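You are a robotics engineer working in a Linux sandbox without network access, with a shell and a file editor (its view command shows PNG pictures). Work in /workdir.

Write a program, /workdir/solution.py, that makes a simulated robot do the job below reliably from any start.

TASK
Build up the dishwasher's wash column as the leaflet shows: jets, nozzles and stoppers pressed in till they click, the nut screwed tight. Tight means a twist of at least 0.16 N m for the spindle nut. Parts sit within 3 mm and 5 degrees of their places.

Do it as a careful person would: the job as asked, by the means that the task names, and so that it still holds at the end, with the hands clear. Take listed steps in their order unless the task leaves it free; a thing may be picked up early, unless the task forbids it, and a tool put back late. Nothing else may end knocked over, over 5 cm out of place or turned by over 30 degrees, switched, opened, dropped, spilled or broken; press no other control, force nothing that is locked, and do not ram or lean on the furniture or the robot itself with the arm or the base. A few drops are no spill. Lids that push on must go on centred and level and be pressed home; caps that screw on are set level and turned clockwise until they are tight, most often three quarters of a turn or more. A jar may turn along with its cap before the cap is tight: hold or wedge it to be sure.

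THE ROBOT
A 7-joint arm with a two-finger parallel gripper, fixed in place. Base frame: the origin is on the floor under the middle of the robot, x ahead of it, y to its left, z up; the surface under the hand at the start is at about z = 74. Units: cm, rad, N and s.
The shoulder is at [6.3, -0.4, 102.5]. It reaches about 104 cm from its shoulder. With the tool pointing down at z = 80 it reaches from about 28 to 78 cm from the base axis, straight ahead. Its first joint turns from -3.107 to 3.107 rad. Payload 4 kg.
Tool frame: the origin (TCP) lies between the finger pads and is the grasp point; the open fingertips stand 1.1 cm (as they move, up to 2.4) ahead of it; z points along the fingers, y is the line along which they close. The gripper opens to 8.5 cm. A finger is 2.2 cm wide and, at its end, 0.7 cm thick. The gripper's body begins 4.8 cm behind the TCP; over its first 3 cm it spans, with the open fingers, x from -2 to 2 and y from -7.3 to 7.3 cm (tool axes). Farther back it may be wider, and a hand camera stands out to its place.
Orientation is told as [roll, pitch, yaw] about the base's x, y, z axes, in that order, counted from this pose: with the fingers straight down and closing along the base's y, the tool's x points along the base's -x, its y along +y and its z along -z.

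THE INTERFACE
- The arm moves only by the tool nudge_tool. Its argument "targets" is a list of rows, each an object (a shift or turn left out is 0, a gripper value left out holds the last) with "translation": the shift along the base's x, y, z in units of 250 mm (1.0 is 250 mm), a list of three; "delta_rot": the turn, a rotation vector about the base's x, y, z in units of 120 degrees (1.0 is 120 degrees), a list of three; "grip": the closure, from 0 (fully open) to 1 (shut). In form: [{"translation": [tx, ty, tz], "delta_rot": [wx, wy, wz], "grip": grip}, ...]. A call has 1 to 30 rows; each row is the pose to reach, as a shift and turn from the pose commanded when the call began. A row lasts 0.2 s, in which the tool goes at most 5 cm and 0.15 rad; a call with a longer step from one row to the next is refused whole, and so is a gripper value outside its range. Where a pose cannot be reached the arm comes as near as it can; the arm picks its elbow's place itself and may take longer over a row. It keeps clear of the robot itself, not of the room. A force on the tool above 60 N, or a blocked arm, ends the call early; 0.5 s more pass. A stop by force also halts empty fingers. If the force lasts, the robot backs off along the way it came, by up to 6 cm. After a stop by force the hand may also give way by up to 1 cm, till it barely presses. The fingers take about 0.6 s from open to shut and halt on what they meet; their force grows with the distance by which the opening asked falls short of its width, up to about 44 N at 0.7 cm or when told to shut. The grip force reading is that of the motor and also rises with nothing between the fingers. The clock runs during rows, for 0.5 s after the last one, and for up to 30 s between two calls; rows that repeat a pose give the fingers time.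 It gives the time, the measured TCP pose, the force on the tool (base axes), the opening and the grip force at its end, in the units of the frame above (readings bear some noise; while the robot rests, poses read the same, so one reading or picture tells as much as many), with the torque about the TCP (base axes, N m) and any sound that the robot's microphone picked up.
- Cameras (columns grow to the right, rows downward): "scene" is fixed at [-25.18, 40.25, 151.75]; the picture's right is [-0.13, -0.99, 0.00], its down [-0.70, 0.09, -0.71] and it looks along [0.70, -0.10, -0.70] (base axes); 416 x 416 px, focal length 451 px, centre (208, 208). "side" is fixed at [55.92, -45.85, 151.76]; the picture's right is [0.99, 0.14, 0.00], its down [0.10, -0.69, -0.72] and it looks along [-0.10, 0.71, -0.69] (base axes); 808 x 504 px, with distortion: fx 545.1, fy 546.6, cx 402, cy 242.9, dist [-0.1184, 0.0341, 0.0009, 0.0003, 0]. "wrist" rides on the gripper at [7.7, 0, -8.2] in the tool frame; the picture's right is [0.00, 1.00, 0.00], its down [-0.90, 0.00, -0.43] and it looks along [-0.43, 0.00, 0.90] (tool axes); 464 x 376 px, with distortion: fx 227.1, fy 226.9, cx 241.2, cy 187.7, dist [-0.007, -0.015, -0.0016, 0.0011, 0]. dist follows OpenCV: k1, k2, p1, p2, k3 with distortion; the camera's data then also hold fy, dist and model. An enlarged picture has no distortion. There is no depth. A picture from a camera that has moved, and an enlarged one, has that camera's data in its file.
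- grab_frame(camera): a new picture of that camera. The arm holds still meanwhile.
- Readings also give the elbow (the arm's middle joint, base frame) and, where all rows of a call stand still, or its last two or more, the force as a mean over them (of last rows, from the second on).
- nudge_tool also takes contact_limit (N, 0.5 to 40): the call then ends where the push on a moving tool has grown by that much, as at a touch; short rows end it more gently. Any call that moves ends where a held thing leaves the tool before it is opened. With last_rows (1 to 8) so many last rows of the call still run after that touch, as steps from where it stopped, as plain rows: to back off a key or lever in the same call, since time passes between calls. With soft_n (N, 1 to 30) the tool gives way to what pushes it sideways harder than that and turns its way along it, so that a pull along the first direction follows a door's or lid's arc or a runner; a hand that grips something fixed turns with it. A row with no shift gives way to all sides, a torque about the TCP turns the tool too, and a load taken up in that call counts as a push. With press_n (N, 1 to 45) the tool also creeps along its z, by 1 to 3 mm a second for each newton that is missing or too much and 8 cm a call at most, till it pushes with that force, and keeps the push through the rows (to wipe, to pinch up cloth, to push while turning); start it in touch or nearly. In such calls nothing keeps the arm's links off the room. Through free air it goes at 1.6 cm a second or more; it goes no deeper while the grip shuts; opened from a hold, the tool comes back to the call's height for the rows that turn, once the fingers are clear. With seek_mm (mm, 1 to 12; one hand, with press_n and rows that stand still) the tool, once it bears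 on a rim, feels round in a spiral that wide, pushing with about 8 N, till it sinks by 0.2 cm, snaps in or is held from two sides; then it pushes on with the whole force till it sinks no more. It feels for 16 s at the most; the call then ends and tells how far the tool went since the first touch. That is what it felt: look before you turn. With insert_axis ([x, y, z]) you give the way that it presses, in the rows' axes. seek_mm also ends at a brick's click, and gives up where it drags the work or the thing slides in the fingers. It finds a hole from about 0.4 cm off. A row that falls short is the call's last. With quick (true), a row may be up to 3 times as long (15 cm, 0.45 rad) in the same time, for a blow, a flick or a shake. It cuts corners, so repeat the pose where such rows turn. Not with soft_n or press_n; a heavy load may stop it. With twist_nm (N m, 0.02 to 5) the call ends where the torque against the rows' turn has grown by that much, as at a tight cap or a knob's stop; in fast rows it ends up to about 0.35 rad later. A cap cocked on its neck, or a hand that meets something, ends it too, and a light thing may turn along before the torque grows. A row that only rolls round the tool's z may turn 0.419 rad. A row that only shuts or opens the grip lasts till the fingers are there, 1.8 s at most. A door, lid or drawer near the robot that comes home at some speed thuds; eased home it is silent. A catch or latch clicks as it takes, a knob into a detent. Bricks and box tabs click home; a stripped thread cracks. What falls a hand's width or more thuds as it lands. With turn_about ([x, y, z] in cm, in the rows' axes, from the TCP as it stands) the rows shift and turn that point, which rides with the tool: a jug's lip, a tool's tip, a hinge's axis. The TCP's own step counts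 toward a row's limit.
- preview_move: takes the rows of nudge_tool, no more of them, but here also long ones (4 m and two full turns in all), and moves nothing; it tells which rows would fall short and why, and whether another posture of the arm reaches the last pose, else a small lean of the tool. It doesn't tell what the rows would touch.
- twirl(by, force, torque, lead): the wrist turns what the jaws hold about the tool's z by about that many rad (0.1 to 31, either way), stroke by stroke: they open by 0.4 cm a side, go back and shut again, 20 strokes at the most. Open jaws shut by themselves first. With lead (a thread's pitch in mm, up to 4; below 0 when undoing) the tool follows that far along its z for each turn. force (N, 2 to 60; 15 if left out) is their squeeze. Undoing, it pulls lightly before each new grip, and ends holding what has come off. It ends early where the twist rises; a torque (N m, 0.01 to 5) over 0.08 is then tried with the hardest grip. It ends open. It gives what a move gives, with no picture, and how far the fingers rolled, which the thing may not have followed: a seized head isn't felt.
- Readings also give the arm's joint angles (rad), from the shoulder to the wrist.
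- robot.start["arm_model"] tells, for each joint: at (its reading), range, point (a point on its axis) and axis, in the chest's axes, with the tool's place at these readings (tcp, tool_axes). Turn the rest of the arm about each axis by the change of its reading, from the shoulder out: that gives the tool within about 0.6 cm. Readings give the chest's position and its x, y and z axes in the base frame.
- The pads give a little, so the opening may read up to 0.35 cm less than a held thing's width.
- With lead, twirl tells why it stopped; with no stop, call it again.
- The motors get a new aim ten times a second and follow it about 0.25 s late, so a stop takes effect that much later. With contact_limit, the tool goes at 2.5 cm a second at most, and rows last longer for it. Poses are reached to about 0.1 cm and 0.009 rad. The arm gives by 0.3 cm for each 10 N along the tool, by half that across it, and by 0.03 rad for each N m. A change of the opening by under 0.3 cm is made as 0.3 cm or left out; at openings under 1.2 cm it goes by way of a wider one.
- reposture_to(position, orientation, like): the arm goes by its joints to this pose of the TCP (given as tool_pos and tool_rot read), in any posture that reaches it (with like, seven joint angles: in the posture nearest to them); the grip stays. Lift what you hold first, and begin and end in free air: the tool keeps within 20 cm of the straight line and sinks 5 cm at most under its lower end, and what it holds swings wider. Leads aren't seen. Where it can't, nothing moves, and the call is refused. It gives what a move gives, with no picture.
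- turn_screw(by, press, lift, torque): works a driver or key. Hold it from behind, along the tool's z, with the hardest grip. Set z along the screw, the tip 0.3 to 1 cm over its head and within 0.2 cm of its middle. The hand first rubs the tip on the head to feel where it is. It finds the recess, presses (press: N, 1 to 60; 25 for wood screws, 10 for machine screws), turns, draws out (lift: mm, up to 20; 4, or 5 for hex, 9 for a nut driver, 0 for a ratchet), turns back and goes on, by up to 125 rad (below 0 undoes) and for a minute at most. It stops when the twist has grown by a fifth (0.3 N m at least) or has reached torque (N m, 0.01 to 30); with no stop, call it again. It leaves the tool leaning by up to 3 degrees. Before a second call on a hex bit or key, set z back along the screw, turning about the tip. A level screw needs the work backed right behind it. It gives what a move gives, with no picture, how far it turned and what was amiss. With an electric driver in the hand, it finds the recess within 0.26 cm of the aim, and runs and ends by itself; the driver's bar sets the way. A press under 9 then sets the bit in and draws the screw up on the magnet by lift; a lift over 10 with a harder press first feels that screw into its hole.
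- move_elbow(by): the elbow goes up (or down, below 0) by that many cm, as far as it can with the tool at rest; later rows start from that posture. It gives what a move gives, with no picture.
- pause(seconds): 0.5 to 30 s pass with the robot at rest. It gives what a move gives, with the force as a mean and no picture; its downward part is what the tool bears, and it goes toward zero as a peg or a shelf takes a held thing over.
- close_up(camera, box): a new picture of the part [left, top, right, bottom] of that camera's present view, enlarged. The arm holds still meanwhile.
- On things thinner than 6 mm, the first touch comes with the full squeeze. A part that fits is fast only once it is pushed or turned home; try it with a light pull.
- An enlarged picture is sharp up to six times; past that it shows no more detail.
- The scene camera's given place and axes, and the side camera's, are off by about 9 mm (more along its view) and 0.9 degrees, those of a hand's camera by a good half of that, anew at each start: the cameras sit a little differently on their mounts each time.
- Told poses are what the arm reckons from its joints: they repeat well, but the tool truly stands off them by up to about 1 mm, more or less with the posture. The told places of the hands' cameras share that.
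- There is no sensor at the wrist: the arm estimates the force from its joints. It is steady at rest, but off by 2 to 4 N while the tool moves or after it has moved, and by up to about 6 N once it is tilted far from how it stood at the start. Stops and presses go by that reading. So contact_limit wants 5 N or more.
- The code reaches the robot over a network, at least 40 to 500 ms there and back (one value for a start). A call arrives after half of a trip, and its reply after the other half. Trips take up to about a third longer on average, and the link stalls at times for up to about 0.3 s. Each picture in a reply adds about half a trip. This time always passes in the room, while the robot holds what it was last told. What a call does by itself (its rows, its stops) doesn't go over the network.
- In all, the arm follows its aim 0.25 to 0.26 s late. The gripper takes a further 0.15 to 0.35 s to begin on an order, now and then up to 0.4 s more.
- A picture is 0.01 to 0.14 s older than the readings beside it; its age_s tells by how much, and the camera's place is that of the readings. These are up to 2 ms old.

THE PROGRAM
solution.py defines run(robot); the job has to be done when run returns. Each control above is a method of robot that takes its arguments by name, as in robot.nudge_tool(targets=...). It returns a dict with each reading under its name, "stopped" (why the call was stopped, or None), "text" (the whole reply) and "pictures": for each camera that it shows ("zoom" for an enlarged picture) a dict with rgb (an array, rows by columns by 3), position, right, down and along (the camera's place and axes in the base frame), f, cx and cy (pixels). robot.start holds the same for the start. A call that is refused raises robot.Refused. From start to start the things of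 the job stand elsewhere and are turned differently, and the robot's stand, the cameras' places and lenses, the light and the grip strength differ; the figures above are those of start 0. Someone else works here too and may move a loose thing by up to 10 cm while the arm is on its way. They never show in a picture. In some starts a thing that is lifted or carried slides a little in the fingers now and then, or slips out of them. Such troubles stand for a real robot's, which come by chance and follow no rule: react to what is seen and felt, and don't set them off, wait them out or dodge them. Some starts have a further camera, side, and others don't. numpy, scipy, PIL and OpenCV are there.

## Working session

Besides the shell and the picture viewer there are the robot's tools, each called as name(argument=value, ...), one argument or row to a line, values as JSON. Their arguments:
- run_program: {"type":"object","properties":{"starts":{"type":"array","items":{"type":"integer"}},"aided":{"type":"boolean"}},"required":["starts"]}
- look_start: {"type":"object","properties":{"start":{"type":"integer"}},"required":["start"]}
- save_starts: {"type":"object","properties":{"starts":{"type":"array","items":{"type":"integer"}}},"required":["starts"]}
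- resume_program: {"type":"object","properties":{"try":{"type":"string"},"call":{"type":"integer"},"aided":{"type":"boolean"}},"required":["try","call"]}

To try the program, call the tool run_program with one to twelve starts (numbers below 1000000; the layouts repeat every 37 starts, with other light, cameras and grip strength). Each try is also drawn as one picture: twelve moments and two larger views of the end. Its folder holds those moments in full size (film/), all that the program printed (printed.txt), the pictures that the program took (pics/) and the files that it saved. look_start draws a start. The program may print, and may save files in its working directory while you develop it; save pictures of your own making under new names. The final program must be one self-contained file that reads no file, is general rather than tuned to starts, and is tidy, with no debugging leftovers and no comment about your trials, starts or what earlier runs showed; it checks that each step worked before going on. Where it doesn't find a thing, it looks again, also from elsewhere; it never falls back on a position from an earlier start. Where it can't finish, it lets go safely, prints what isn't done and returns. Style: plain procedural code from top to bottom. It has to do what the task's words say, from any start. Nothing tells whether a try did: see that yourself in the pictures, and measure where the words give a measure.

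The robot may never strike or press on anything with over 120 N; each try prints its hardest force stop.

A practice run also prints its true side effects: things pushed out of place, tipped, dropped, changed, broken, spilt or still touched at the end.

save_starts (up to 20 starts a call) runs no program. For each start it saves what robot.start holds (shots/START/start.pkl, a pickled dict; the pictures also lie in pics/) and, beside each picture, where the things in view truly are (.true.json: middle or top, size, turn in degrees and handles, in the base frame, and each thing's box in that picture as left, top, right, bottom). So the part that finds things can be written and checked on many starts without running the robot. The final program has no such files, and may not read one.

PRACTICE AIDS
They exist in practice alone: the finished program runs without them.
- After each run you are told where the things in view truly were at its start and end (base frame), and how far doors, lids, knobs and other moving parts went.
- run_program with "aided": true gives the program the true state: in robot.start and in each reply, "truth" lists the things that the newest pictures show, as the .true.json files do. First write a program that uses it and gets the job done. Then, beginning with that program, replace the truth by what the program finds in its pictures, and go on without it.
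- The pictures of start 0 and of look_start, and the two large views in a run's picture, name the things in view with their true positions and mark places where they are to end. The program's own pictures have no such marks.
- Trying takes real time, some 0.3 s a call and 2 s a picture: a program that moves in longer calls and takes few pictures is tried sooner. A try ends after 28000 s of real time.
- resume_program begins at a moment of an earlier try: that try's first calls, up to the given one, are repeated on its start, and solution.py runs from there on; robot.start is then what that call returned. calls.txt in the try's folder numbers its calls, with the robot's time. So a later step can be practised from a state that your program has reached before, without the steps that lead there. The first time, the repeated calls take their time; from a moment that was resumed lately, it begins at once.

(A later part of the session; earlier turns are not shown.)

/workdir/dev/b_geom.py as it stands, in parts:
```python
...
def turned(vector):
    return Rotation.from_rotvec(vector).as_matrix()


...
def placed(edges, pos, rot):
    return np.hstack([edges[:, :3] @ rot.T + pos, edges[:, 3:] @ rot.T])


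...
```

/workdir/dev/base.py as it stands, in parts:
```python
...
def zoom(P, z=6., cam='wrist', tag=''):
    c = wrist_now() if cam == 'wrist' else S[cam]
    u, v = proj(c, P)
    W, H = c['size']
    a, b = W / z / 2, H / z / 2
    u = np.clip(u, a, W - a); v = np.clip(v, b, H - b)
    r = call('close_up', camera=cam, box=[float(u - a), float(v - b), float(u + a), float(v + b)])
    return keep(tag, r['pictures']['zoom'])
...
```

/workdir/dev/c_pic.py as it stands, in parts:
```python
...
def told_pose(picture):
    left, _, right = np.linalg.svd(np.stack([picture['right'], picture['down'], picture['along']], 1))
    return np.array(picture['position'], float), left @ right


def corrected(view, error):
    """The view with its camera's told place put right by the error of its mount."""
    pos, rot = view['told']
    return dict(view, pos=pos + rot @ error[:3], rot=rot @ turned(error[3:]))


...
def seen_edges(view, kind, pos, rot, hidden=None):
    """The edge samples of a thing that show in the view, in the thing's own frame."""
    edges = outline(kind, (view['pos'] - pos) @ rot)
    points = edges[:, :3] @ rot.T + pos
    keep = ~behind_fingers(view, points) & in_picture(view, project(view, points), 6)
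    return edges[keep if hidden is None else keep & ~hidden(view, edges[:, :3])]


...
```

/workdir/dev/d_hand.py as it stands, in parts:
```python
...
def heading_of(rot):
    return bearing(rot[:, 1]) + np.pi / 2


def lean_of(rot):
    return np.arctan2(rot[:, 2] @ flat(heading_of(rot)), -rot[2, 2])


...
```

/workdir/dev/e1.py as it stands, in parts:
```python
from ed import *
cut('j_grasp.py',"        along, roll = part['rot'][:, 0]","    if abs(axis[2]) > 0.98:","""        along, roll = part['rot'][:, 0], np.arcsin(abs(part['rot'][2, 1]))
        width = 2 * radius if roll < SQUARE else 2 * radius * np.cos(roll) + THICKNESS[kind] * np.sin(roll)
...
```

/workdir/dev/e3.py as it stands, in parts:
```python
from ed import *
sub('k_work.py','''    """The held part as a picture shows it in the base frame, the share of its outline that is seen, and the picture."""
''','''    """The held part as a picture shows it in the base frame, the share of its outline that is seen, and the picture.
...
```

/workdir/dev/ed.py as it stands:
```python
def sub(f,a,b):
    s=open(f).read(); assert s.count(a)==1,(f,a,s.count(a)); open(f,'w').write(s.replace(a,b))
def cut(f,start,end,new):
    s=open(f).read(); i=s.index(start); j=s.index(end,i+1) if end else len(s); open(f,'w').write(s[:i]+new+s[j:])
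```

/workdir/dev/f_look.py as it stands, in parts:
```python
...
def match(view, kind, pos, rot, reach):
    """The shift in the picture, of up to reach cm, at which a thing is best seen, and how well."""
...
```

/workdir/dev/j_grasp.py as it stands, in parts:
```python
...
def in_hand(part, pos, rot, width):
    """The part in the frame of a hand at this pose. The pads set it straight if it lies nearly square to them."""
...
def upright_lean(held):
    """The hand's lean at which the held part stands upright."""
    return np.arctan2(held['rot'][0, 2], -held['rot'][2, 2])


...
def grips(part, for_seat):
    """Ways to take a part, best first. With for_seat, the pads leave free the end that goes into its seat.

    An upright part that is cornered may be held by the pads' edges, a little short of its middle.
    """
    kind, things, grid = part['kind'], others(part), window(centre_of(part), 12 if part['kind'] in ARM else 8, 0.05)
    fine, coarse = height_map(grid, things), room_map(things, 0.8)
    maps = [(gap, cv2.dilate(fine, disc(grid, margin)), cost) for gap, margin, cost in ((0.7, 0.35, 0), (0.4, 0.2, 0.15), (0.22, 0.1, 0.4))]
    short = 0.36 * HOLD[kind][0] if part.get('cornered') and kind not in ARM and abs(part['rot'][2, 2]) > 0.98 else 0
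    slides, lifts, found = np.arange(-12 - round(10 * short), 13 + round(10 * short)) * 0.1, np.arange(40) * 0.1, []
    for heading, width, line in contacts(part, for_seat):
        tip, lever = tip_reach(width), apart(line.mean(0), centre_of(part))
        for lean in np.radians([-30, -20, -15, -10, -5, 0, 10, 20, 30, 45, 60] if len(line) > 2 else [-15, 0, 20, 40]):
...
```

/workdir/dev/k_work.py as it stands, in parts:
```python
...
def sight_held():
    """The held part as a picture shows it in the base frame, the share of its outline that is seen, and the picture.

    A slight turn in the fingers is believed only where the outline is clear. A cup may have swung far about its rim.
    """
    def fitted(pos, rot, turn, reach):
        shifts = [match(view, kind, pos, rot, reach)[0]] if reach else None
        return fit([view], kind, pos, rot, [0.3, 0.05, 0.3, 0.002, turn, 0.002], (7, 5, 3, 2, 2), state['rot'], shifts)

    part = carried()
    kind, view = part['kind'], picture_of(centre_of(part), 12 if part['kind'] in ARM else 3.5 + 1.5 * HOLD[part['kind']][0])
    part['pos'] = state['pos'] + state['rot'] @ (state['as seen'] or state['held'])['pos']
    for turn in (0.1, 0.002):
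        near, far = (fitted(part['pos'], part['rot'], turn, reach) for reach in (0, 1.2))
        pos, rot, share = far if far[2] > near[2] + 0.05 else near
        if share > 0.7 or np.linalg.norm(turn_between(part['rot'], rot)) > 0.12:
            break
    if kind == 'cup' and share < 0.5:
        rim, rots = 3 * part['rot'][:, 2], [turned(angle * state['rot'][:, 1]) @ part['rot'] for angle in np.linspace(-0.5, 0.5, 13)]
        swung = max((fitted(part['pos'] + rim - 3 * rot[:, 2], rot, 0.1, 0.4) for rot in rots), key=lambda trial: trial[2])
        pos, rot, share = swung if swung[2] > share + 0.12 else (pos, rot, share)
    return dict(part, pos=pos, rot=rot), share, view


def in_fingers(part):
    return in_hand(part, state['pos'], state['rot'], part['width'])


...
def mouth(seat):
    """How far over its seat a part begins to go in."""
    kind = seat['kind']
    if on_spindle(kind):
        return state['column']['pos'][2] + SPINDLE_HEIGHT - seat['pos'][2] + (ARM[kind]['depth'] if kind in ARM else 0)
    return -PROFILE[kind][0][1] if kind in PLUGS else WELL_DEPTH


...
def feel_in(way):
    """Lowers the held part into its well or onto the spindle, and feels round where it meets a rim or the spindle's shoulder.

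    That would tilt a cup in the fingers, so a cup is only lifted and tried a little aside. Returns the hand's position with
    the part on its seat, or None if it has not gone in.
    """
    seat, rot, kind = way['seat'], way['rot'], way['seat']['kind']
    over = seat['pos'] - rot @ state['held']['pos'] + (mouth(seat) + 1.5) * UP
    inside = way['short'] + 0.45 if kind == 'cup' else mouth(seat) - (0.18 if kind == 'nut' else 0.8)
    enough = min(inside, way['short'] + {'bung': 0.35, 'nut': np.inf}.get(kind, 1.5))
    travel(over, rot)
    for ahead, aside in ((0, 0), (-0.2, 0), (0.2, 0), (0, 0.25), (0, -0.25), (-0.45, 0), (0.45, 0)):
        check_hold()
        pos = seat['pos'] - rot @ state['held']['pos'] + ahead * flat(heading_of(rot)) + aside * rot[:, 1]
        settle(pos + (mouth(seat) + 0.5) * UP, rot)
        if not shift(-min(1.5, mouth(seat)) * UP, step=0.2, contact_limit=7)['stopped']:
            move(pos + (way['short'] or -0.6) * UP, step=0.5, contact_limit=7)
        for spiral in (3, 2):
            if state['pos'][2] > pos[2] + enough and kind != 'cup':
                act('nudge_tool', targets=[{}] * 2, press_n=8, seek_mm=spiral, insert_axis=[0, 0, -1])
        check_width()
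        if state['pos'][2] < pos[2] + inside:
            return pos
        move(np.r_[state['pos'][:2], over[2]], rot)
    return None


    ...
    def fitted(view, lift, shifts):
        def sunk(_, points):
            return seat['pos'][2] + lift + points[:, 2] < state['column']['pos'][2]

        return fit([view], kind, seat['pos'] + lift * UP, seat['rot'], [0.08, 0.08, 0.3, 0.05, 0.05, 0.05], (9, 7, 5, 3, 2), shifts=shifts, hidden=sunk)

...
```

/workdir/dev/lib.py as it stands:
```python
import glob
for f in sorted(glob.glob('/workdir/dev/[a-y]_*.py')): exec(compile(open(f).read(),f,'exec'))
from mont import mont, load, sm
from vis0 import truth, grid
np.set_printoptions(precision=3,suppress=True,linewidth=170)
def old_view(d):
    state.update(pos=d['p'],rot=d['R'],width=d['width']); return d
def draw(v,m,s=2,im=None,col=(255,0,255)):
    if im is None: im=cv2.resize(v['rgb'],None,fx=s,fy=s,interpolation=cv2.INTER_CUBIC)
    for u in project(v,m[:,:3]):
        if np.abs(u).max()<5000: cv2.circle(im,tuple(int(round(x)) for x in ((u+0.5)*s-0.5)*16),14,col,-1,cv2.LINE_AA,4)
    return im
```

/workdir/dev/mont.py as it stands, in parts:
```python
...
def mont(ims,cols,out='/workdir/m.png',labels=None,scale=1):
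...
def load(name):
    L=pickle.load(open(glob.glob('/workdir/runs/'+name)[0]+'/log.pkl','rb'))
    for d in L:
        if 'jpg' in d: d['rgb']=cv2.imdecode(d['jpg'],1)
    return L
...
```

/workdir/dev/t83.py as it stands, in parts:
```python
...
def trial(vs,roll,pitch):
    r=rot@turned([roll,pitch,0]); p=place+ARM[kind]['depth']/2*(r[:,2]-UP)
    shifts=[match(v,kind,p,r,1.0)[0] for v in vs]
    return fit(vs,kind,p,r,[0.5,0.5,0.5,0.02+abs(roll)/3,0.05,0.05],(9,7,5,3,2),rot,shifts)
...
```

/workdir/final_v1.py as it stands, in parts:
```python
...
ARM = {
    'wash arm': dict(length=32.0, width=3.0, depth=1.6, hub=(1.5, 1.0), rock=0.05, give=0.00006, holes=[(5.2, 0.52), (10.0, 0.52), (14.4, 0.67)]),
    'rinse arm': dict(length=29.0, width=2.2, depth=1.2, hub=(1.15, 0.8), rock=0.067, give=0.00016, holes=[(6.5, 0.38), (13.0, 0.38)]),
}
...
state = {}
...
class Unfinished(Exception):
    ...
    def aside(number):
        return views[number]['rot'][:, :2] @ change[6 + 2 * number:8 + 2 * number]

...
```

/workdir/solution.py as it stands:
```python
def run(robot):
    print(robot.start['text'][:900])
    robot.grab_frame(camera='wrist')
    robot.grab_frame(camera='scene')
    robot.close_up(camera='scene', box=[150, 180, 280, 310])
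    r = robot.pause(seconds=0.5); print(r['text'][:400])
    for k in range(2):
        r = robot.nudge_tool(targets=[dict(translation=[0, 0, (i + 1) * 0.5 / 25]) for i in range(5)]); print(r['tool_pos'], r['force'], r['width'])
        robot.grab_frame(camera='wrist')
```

```bash
cd /workdir/dev; python3 - <<'E'
from ed import sub
sub('k_work.py', """    A slight turn in the fingers is believed only where the outline is clear. A cup may have swung far about its rim.
""", """    A slight turn in the fingers is believed only where the outline is clear. A cup or an arm may have swung far about the pads.
""")
sub('k_work.py', """    if kind == 'cup' and share < 0.5:
        rim, rots = 3 * part['rot'][:, 2], [turned(angle * state['rot'][:, 1]) @ part['rot'] for angle in np.linspace(-0.5, 0.5, 13)]
        swung = max((fitted(part['pos'] + rim - 3 * rot[:, 2], rot, 0.1, 0.4) for rot in rots), key=lambda trial: trial[2])
""", """    if kind in ('cup', *ARM) and share < 0.5:
        pads = [0, 0, 3] if kind == 'cup' else [(state['pos'] + state['rot'][:, 2] - part['pos']) @ part['rot'][:, 0], 0, -0.5]
        rots = [turned(angle * state['rot'][:, 1]) @ part['rot'] for angle in np.linspace(-0.5, 0.5, 13)]
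        swung = max((fitted(part['pos'] + (part['rot'] - rot) @ pads, rot, 0.1, 0.4) for rot in rots), key=lambda trial: trial[2])
""")
E
cat > t92.py <<'E'
from lib import *
import json, pickle
from PIL import Image
L=pickle.load(open('../runs/055_start65/log.pkl','rb'))
S=[d for d in L if d['tag']=='state']; state.update(S[-1]['state']); state['camera error']=np.zeros(6)
lens=state['lens']
def view_of(path, zoom=None):
    p=json.load(open(path+'.json')); rgb=np.array(Image.open(path+'.png').convert('RGB'))
    if zoom:
        K=np.array([[p['f'],0,p['cx']],[0,p['fy'],p['cy']],[0,0,1]]); N=np.array([[zoom[0],0,zoom[1]],[0,zoom[0],zoom[2]],[0,0,1]])
        m=cv2.initUndistortRectifyMap(K,np.array(p['dist']),None,N,(464,376),cv2.CV_32FC1); rgb=cv2.remap(rgb,*m,cv2.INTER_CUBIC)
        p.update(f=zoom[0],cx=zoom[1],cy=zoom[2])
    pos,rot=told_pose(p); state['rot']=rot@lens['rot'].T; state['pos']=pos-state['rot']@lens['pos']; state['width']=2.2
    return corrected(dict(p,rgb=rgb,told=(pos,rot),hand=(state['pos'],state['rot']),width=2.2,smooth=cv2.GaussianBlur(rgb.astype(np.float32),(0,0),1.0)),state['camera error'])
v=view_of('../runs/059_start102/pics/682_zoom')
picture_of=lambda *a: v
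print(state['pos'], np.degrees(lean_of(state['rot'])))
best=None
for dz in (-1.6,-1.2,-0.8,-0.4,0):
    part=dict(kind='rinse arm',pos=np.array([43.2,-23.0,state['pos'][2]+dz]),rot=turned((heading_of(state['rot']))*UP))
    r=fit([v],'rinse arm',part['pos'],part['rot'],[0.3,0.1,0.3,0.002,0.02,0.002],(7,5,3,2,2),state['rot'],[match(v,'rinse arm',part['pos'],part['rot'],1.0)[0]])
    print(dz,r[0],r[2])
    if best is None or r[2]>best[2]: best=r
state['held']=state['as seen']=in_hand(dict(kind='rinse arm',pos=best[0],rot=best[1]),state['pos'],state['rot'],2.3)
ims=[]
for v in (lambda:view_of('../runs/059_start102/pics/682_zoom'),lambda:view_of('../runs/060_start102/pics/689_wrist',(670.5,227.2,-70.7)),lambda:view_of('../runs/060_start102/pics/694_wrist',(670.5,227.2,-70.7)),lambda:view_of('../runs/060_start102/pics/696_wrist',(670.5,227.2,-70.7))):
    v=v()
    f0=fit
    def fit(*a,**k):
        r=f0(*a,**k); print('%.2f'%r[2],end=' '); return r
    seen,share,_=sight_held(); fit=f0
    print('\n',seen['pos'],share,np.degrees(upright_lean(in_fingers(seen))-upright_lean(state['as seen'])))
    ims.append(draw(v,placed(seen_edges(v,'rinse arm',seen['pos'],seen['rot']),seen['pos'],seen['rot']),1,v['rgb'].copy()))
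mont(ims,4,scale=0.7)
E
python3 t92.py
```

```text
[ 42.797 -29.982  92.465] -27.256285169757792
-1.6 [ 43.076 -21.983  90.844] 0.8589212
-1.2 [ 43.072 -22.029  90.859] 0.8606053
-0.8 [ 43.071 -22.046  90.864] 0.85722613
-0.4 [ 43.021 -22.894  91.332] 0.2920983
0 [ 43.389 -23.167  92.463] 0.2637062Traceback (most recent call last):
  File "/workdir/dev/d_hand.py", line 80, in act
    reply = getattr(state['robot'], name)(**arguments)
                    ~~~~~^^^^^^^^^
KeyError: 'robot'

During handling of the above exception, another exception occurred:

Traceback (most recent call last):
  File "/workdir/dev/t92.py", line 31, in <module>
    seen,share,_=sight_held(); fit=f0
                 ~~~~~~~~~~^^
  File "/workdir/dev/k_work.py", line 168, in sight_held
    kind, view = part['kind'], picture_of(centre_of(part), 12 if part['kind'] in ARM else 3.5 + 1.5 * HOLD[part['kind']][0])
                               ~~~~~~~~~~^^^^^^^^^^^^^^^^^^^^^^^^^^^^^^^^^^^^^^^^^^^^^^^^^^^^^^^^^^^^^^^^^^^^^^^^^^^^^^^^^^^
  File "/workdir/dev/d_hand.py", line 166, in picture_of
    picture = act('close_up', camera='wrist', box=np.r_[middle - half, middle + half].tolist())['pictures']['zoom']
              ~~~^^^^^^^^^^^^^^^^^^^^^^^^^^^^^^^^^^^^^^^^^^^^^^^^^^^^^^^^^^^^^^^^^^^^^^^^^^^^^^
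  File "/workdir/dev/d_hand.py", line 81, in act
    except state['robot'].Refused as refusal:
           ~~~~~^^^^^^^^^
KeyError: 'robot'
```

View /workdir/m.png

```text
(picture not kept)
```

```bash
cd /workdir/dev; sed -i 's/^picture_of=lambda \*a: v/import lib; lib.picture_of=lambda *a: v/; s/^    def fit(\*a,\*\*k):/    def f1(*a,**k):/; s/^    seen,share,_=sight_held(); fit=f0/    lib.fit=f1; seen,share,_=sight_held(); lib.fit=f0/' t92.py; python3 t92.py
```

```text
[ 42.797 -29.982  92.465] -27.256285169757792
-1.6 [ 43.076 -21.983  90.844] 0.8589212
-1.2 [ 43.072 -22.029  90.859] 0.8606053
-0.8 [ 43.071 -22.046  90.864] 0.85722613
-0.4 [ 43.021 -22.894  91.332] 0.2920983
0 [ 43.389 -23.167  92.463] 0.2637062
0.88 0.88 
 [ 43.103 -21.733  90.764] 0.88429755 0.23052269064768938
0.18 0.21 0.14 0.19 0.34 0.60 0.57 0.28 0.19 0.18 0.16 0.13 0.05 0.05 0.23 0.11 0.19 
 [ 43.148 -23.096  89.749] 0.6033142 23.766043861663434
0.14 0.23 0.14 0.22 0.37 0.57 0.59 0.29 0.18 0.19 0.12 0.08 0.07 0.06 0.23 0.14 0.28 
 [ 43.151 -22.903  92.268] 0.5877328 22.767468286392567
0.16 0.18 0.14 0.18 0.35 0.59 0.57 0.29 0.23 0.20 0.17 0.08 0.07 0.08 0.20 0.13 0.23 
 [ 43.152 -23.098  94.726] 0.58522743 23.752918815494212
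```

View /workdir/m.png

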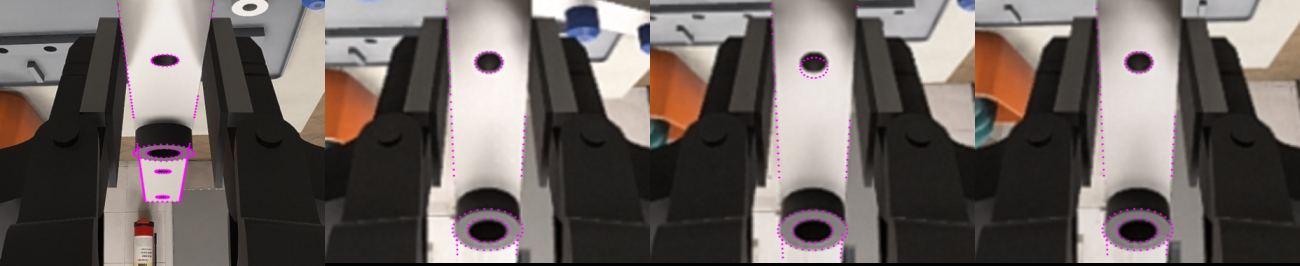

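```bash
cd /workdir/dev; python3 - <<'E'
from ed import sub
sub('k_work.py', """        if state['pos'][2] < pos[2] + inside:
            return pos
""", """        if state['pos'][2] < pos[2] + inside and (kind not in ARM or sight_held()[0]['pos'][2] < seat['pos'][2] + mouth(seat) - 0.4):
            return pos
""")
sub('k_work.py', """    That would tilt a cup in the fingers, so a cup is only lifted and tried a little aside. Returns the hand's position with
    the part on its seat, or None if it has not gone in.
""", """    That would tilt a cup in the fingers, so a cup is only lifted and tried a little aside. An arm has to be seen to sink
    with the hand. Returns the hand's position with the part on its seat, or None if it has not gone in.
""")
sub('j_grasp.py', """    An upright part that is cornered may be held by the pads' edges, a little short of its middle.
""", """    An upright part that is cornered may be held by the pads' edges, a little short of its middle. An arm that is held far
    from its hub swings in the fingers at a light push, so such grips come last.
""")
E
cd ..; cat dev/[a-y]_*.py > solution.py; python3 -m py_compile solution.py; python3 dev/unused.py solution.py 2>&1 | tail -3; diff final_v1.py solution.py; ls runs/059_start109/film; python3 - <<'E'
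import sys; sys.path.insert(0,'/workdir/dev')
from mont import mont
import cv2
S=[109,110,100,101,103,104,105,106,107,108,94]
import glob
ims=[]
for s in S:
    f=sorted(glob.glob(f'/workdir/runs/059_start{s}/pics/*.png'))[-1]
    ims.append(cv2.imread(f)[...,::-1].copy())
mont(ims,4,labels=[str(s) for s in S],scale=0.95)
E
```

```text
    print(len(src.splitlines()),'lines; longest',max(map(len,src.splitlines())))
                                                 ~~~^^^^^^^^^^^^^^^^^^^^^^^^^^^
ValueError: max() iterable argument is empty
1216c1216,1217
<     An upright part that is cornered may be held by the pads' edges, a little short of its middle.
---
>     An upright part that is cornered may be held by the pads' edges, a little short of its middle. An arm that is held far
>     from its hub swings in the fingers at a light push, so such grips come last.
1224c1225
<         tip = tip_reach(width)
---
>         tip, lever = tip_reach(width), apart(line.mean(0), centre_of(part))
1250c1251
<                                       cost=costs[best] + cost + 0.8 * doubt + 0.6 * load ** 2 + 0.5 * abs(lean) + 0.1 * apart(line.mean(0), centre_of(part))))
---
>                                       cost=costs[best] + cost + 0.8 * doubt + 0.6 * load ** 2 + 0.5 * abs(lean) + 0.1 * lever + 1.2 * (lever > 5)))
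1590c1591
<     A slight turn in the fingers is believed only where the outline is clear. A cup may have swung far about its rim.
---
>     A slight turn in the fingers is believed only where the outline is clear. A cup or an arm may have swung far about the pads.
1604,1606c1605,1608
<     if kind == 'cup' and share < 0.5:
<         rim, rots = 3 * part['rot'][:, 2], [turned(angle * state['rot'][:, 1]) @ part['rot'] for angle in np.linspace(-0.5, 0.5, 13)]
<         swung = max((fitted(part['pos'] + rim - 3 * rot[:, 2], rot, 0.1, 0.4) for rot in rots), key=lambda trial: trial[2])
---
>     if kind in ('cup', *ARM) and share < 0.5:
>         pads = [0, 0, 3] if kind == 'cup' else [(state['pos'] + state['rot'][:, 2] - part['pos']) @ part['rot'][:, 0], 0, -0.5]
>         rots = [turned(angle * state['rot'][:, 1]) @ part['rot'] for angle in np.linspace(-0.5, 0.5, 13)]
>         swung = max((fitted(part['pos'] + (part['rot'] - rot) @ pads, rot, 0.1, 0.4) for rot in rots), key=lambda trial: trial[2])
1737,1738c1739,1740
<     That would tilt a cup in the fingers, so a cup is only lifted and tried a little aside. Returns the hand's position with
<     the part on its seat, or None if it has not gone in.
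---
>     That would tilt a cup in the fingers, so a cup is only lifted and tried a little aside. An arm has to be seen to sink
>     with the hand. Returns the hand's position with the part on its seat, or None if it has not gone in.
1755c1757
<         if state['pos'][2] < pos[2] + inside:
---
>         if state['pos'][2] < pos[2] + inside and (kind not in ARM or sight_held()[0]['pos'][2] < seat['pos'][2] + mouth(seat) - 0.4):
00_0s.png
01_47s.png
02_87s.png
03_161s.png
04_259s.png
05_357s.png
06_551s.png
07_720s.png
08_889s.png
09_1103s.png
10_1310s.png
11_1564s.png
```

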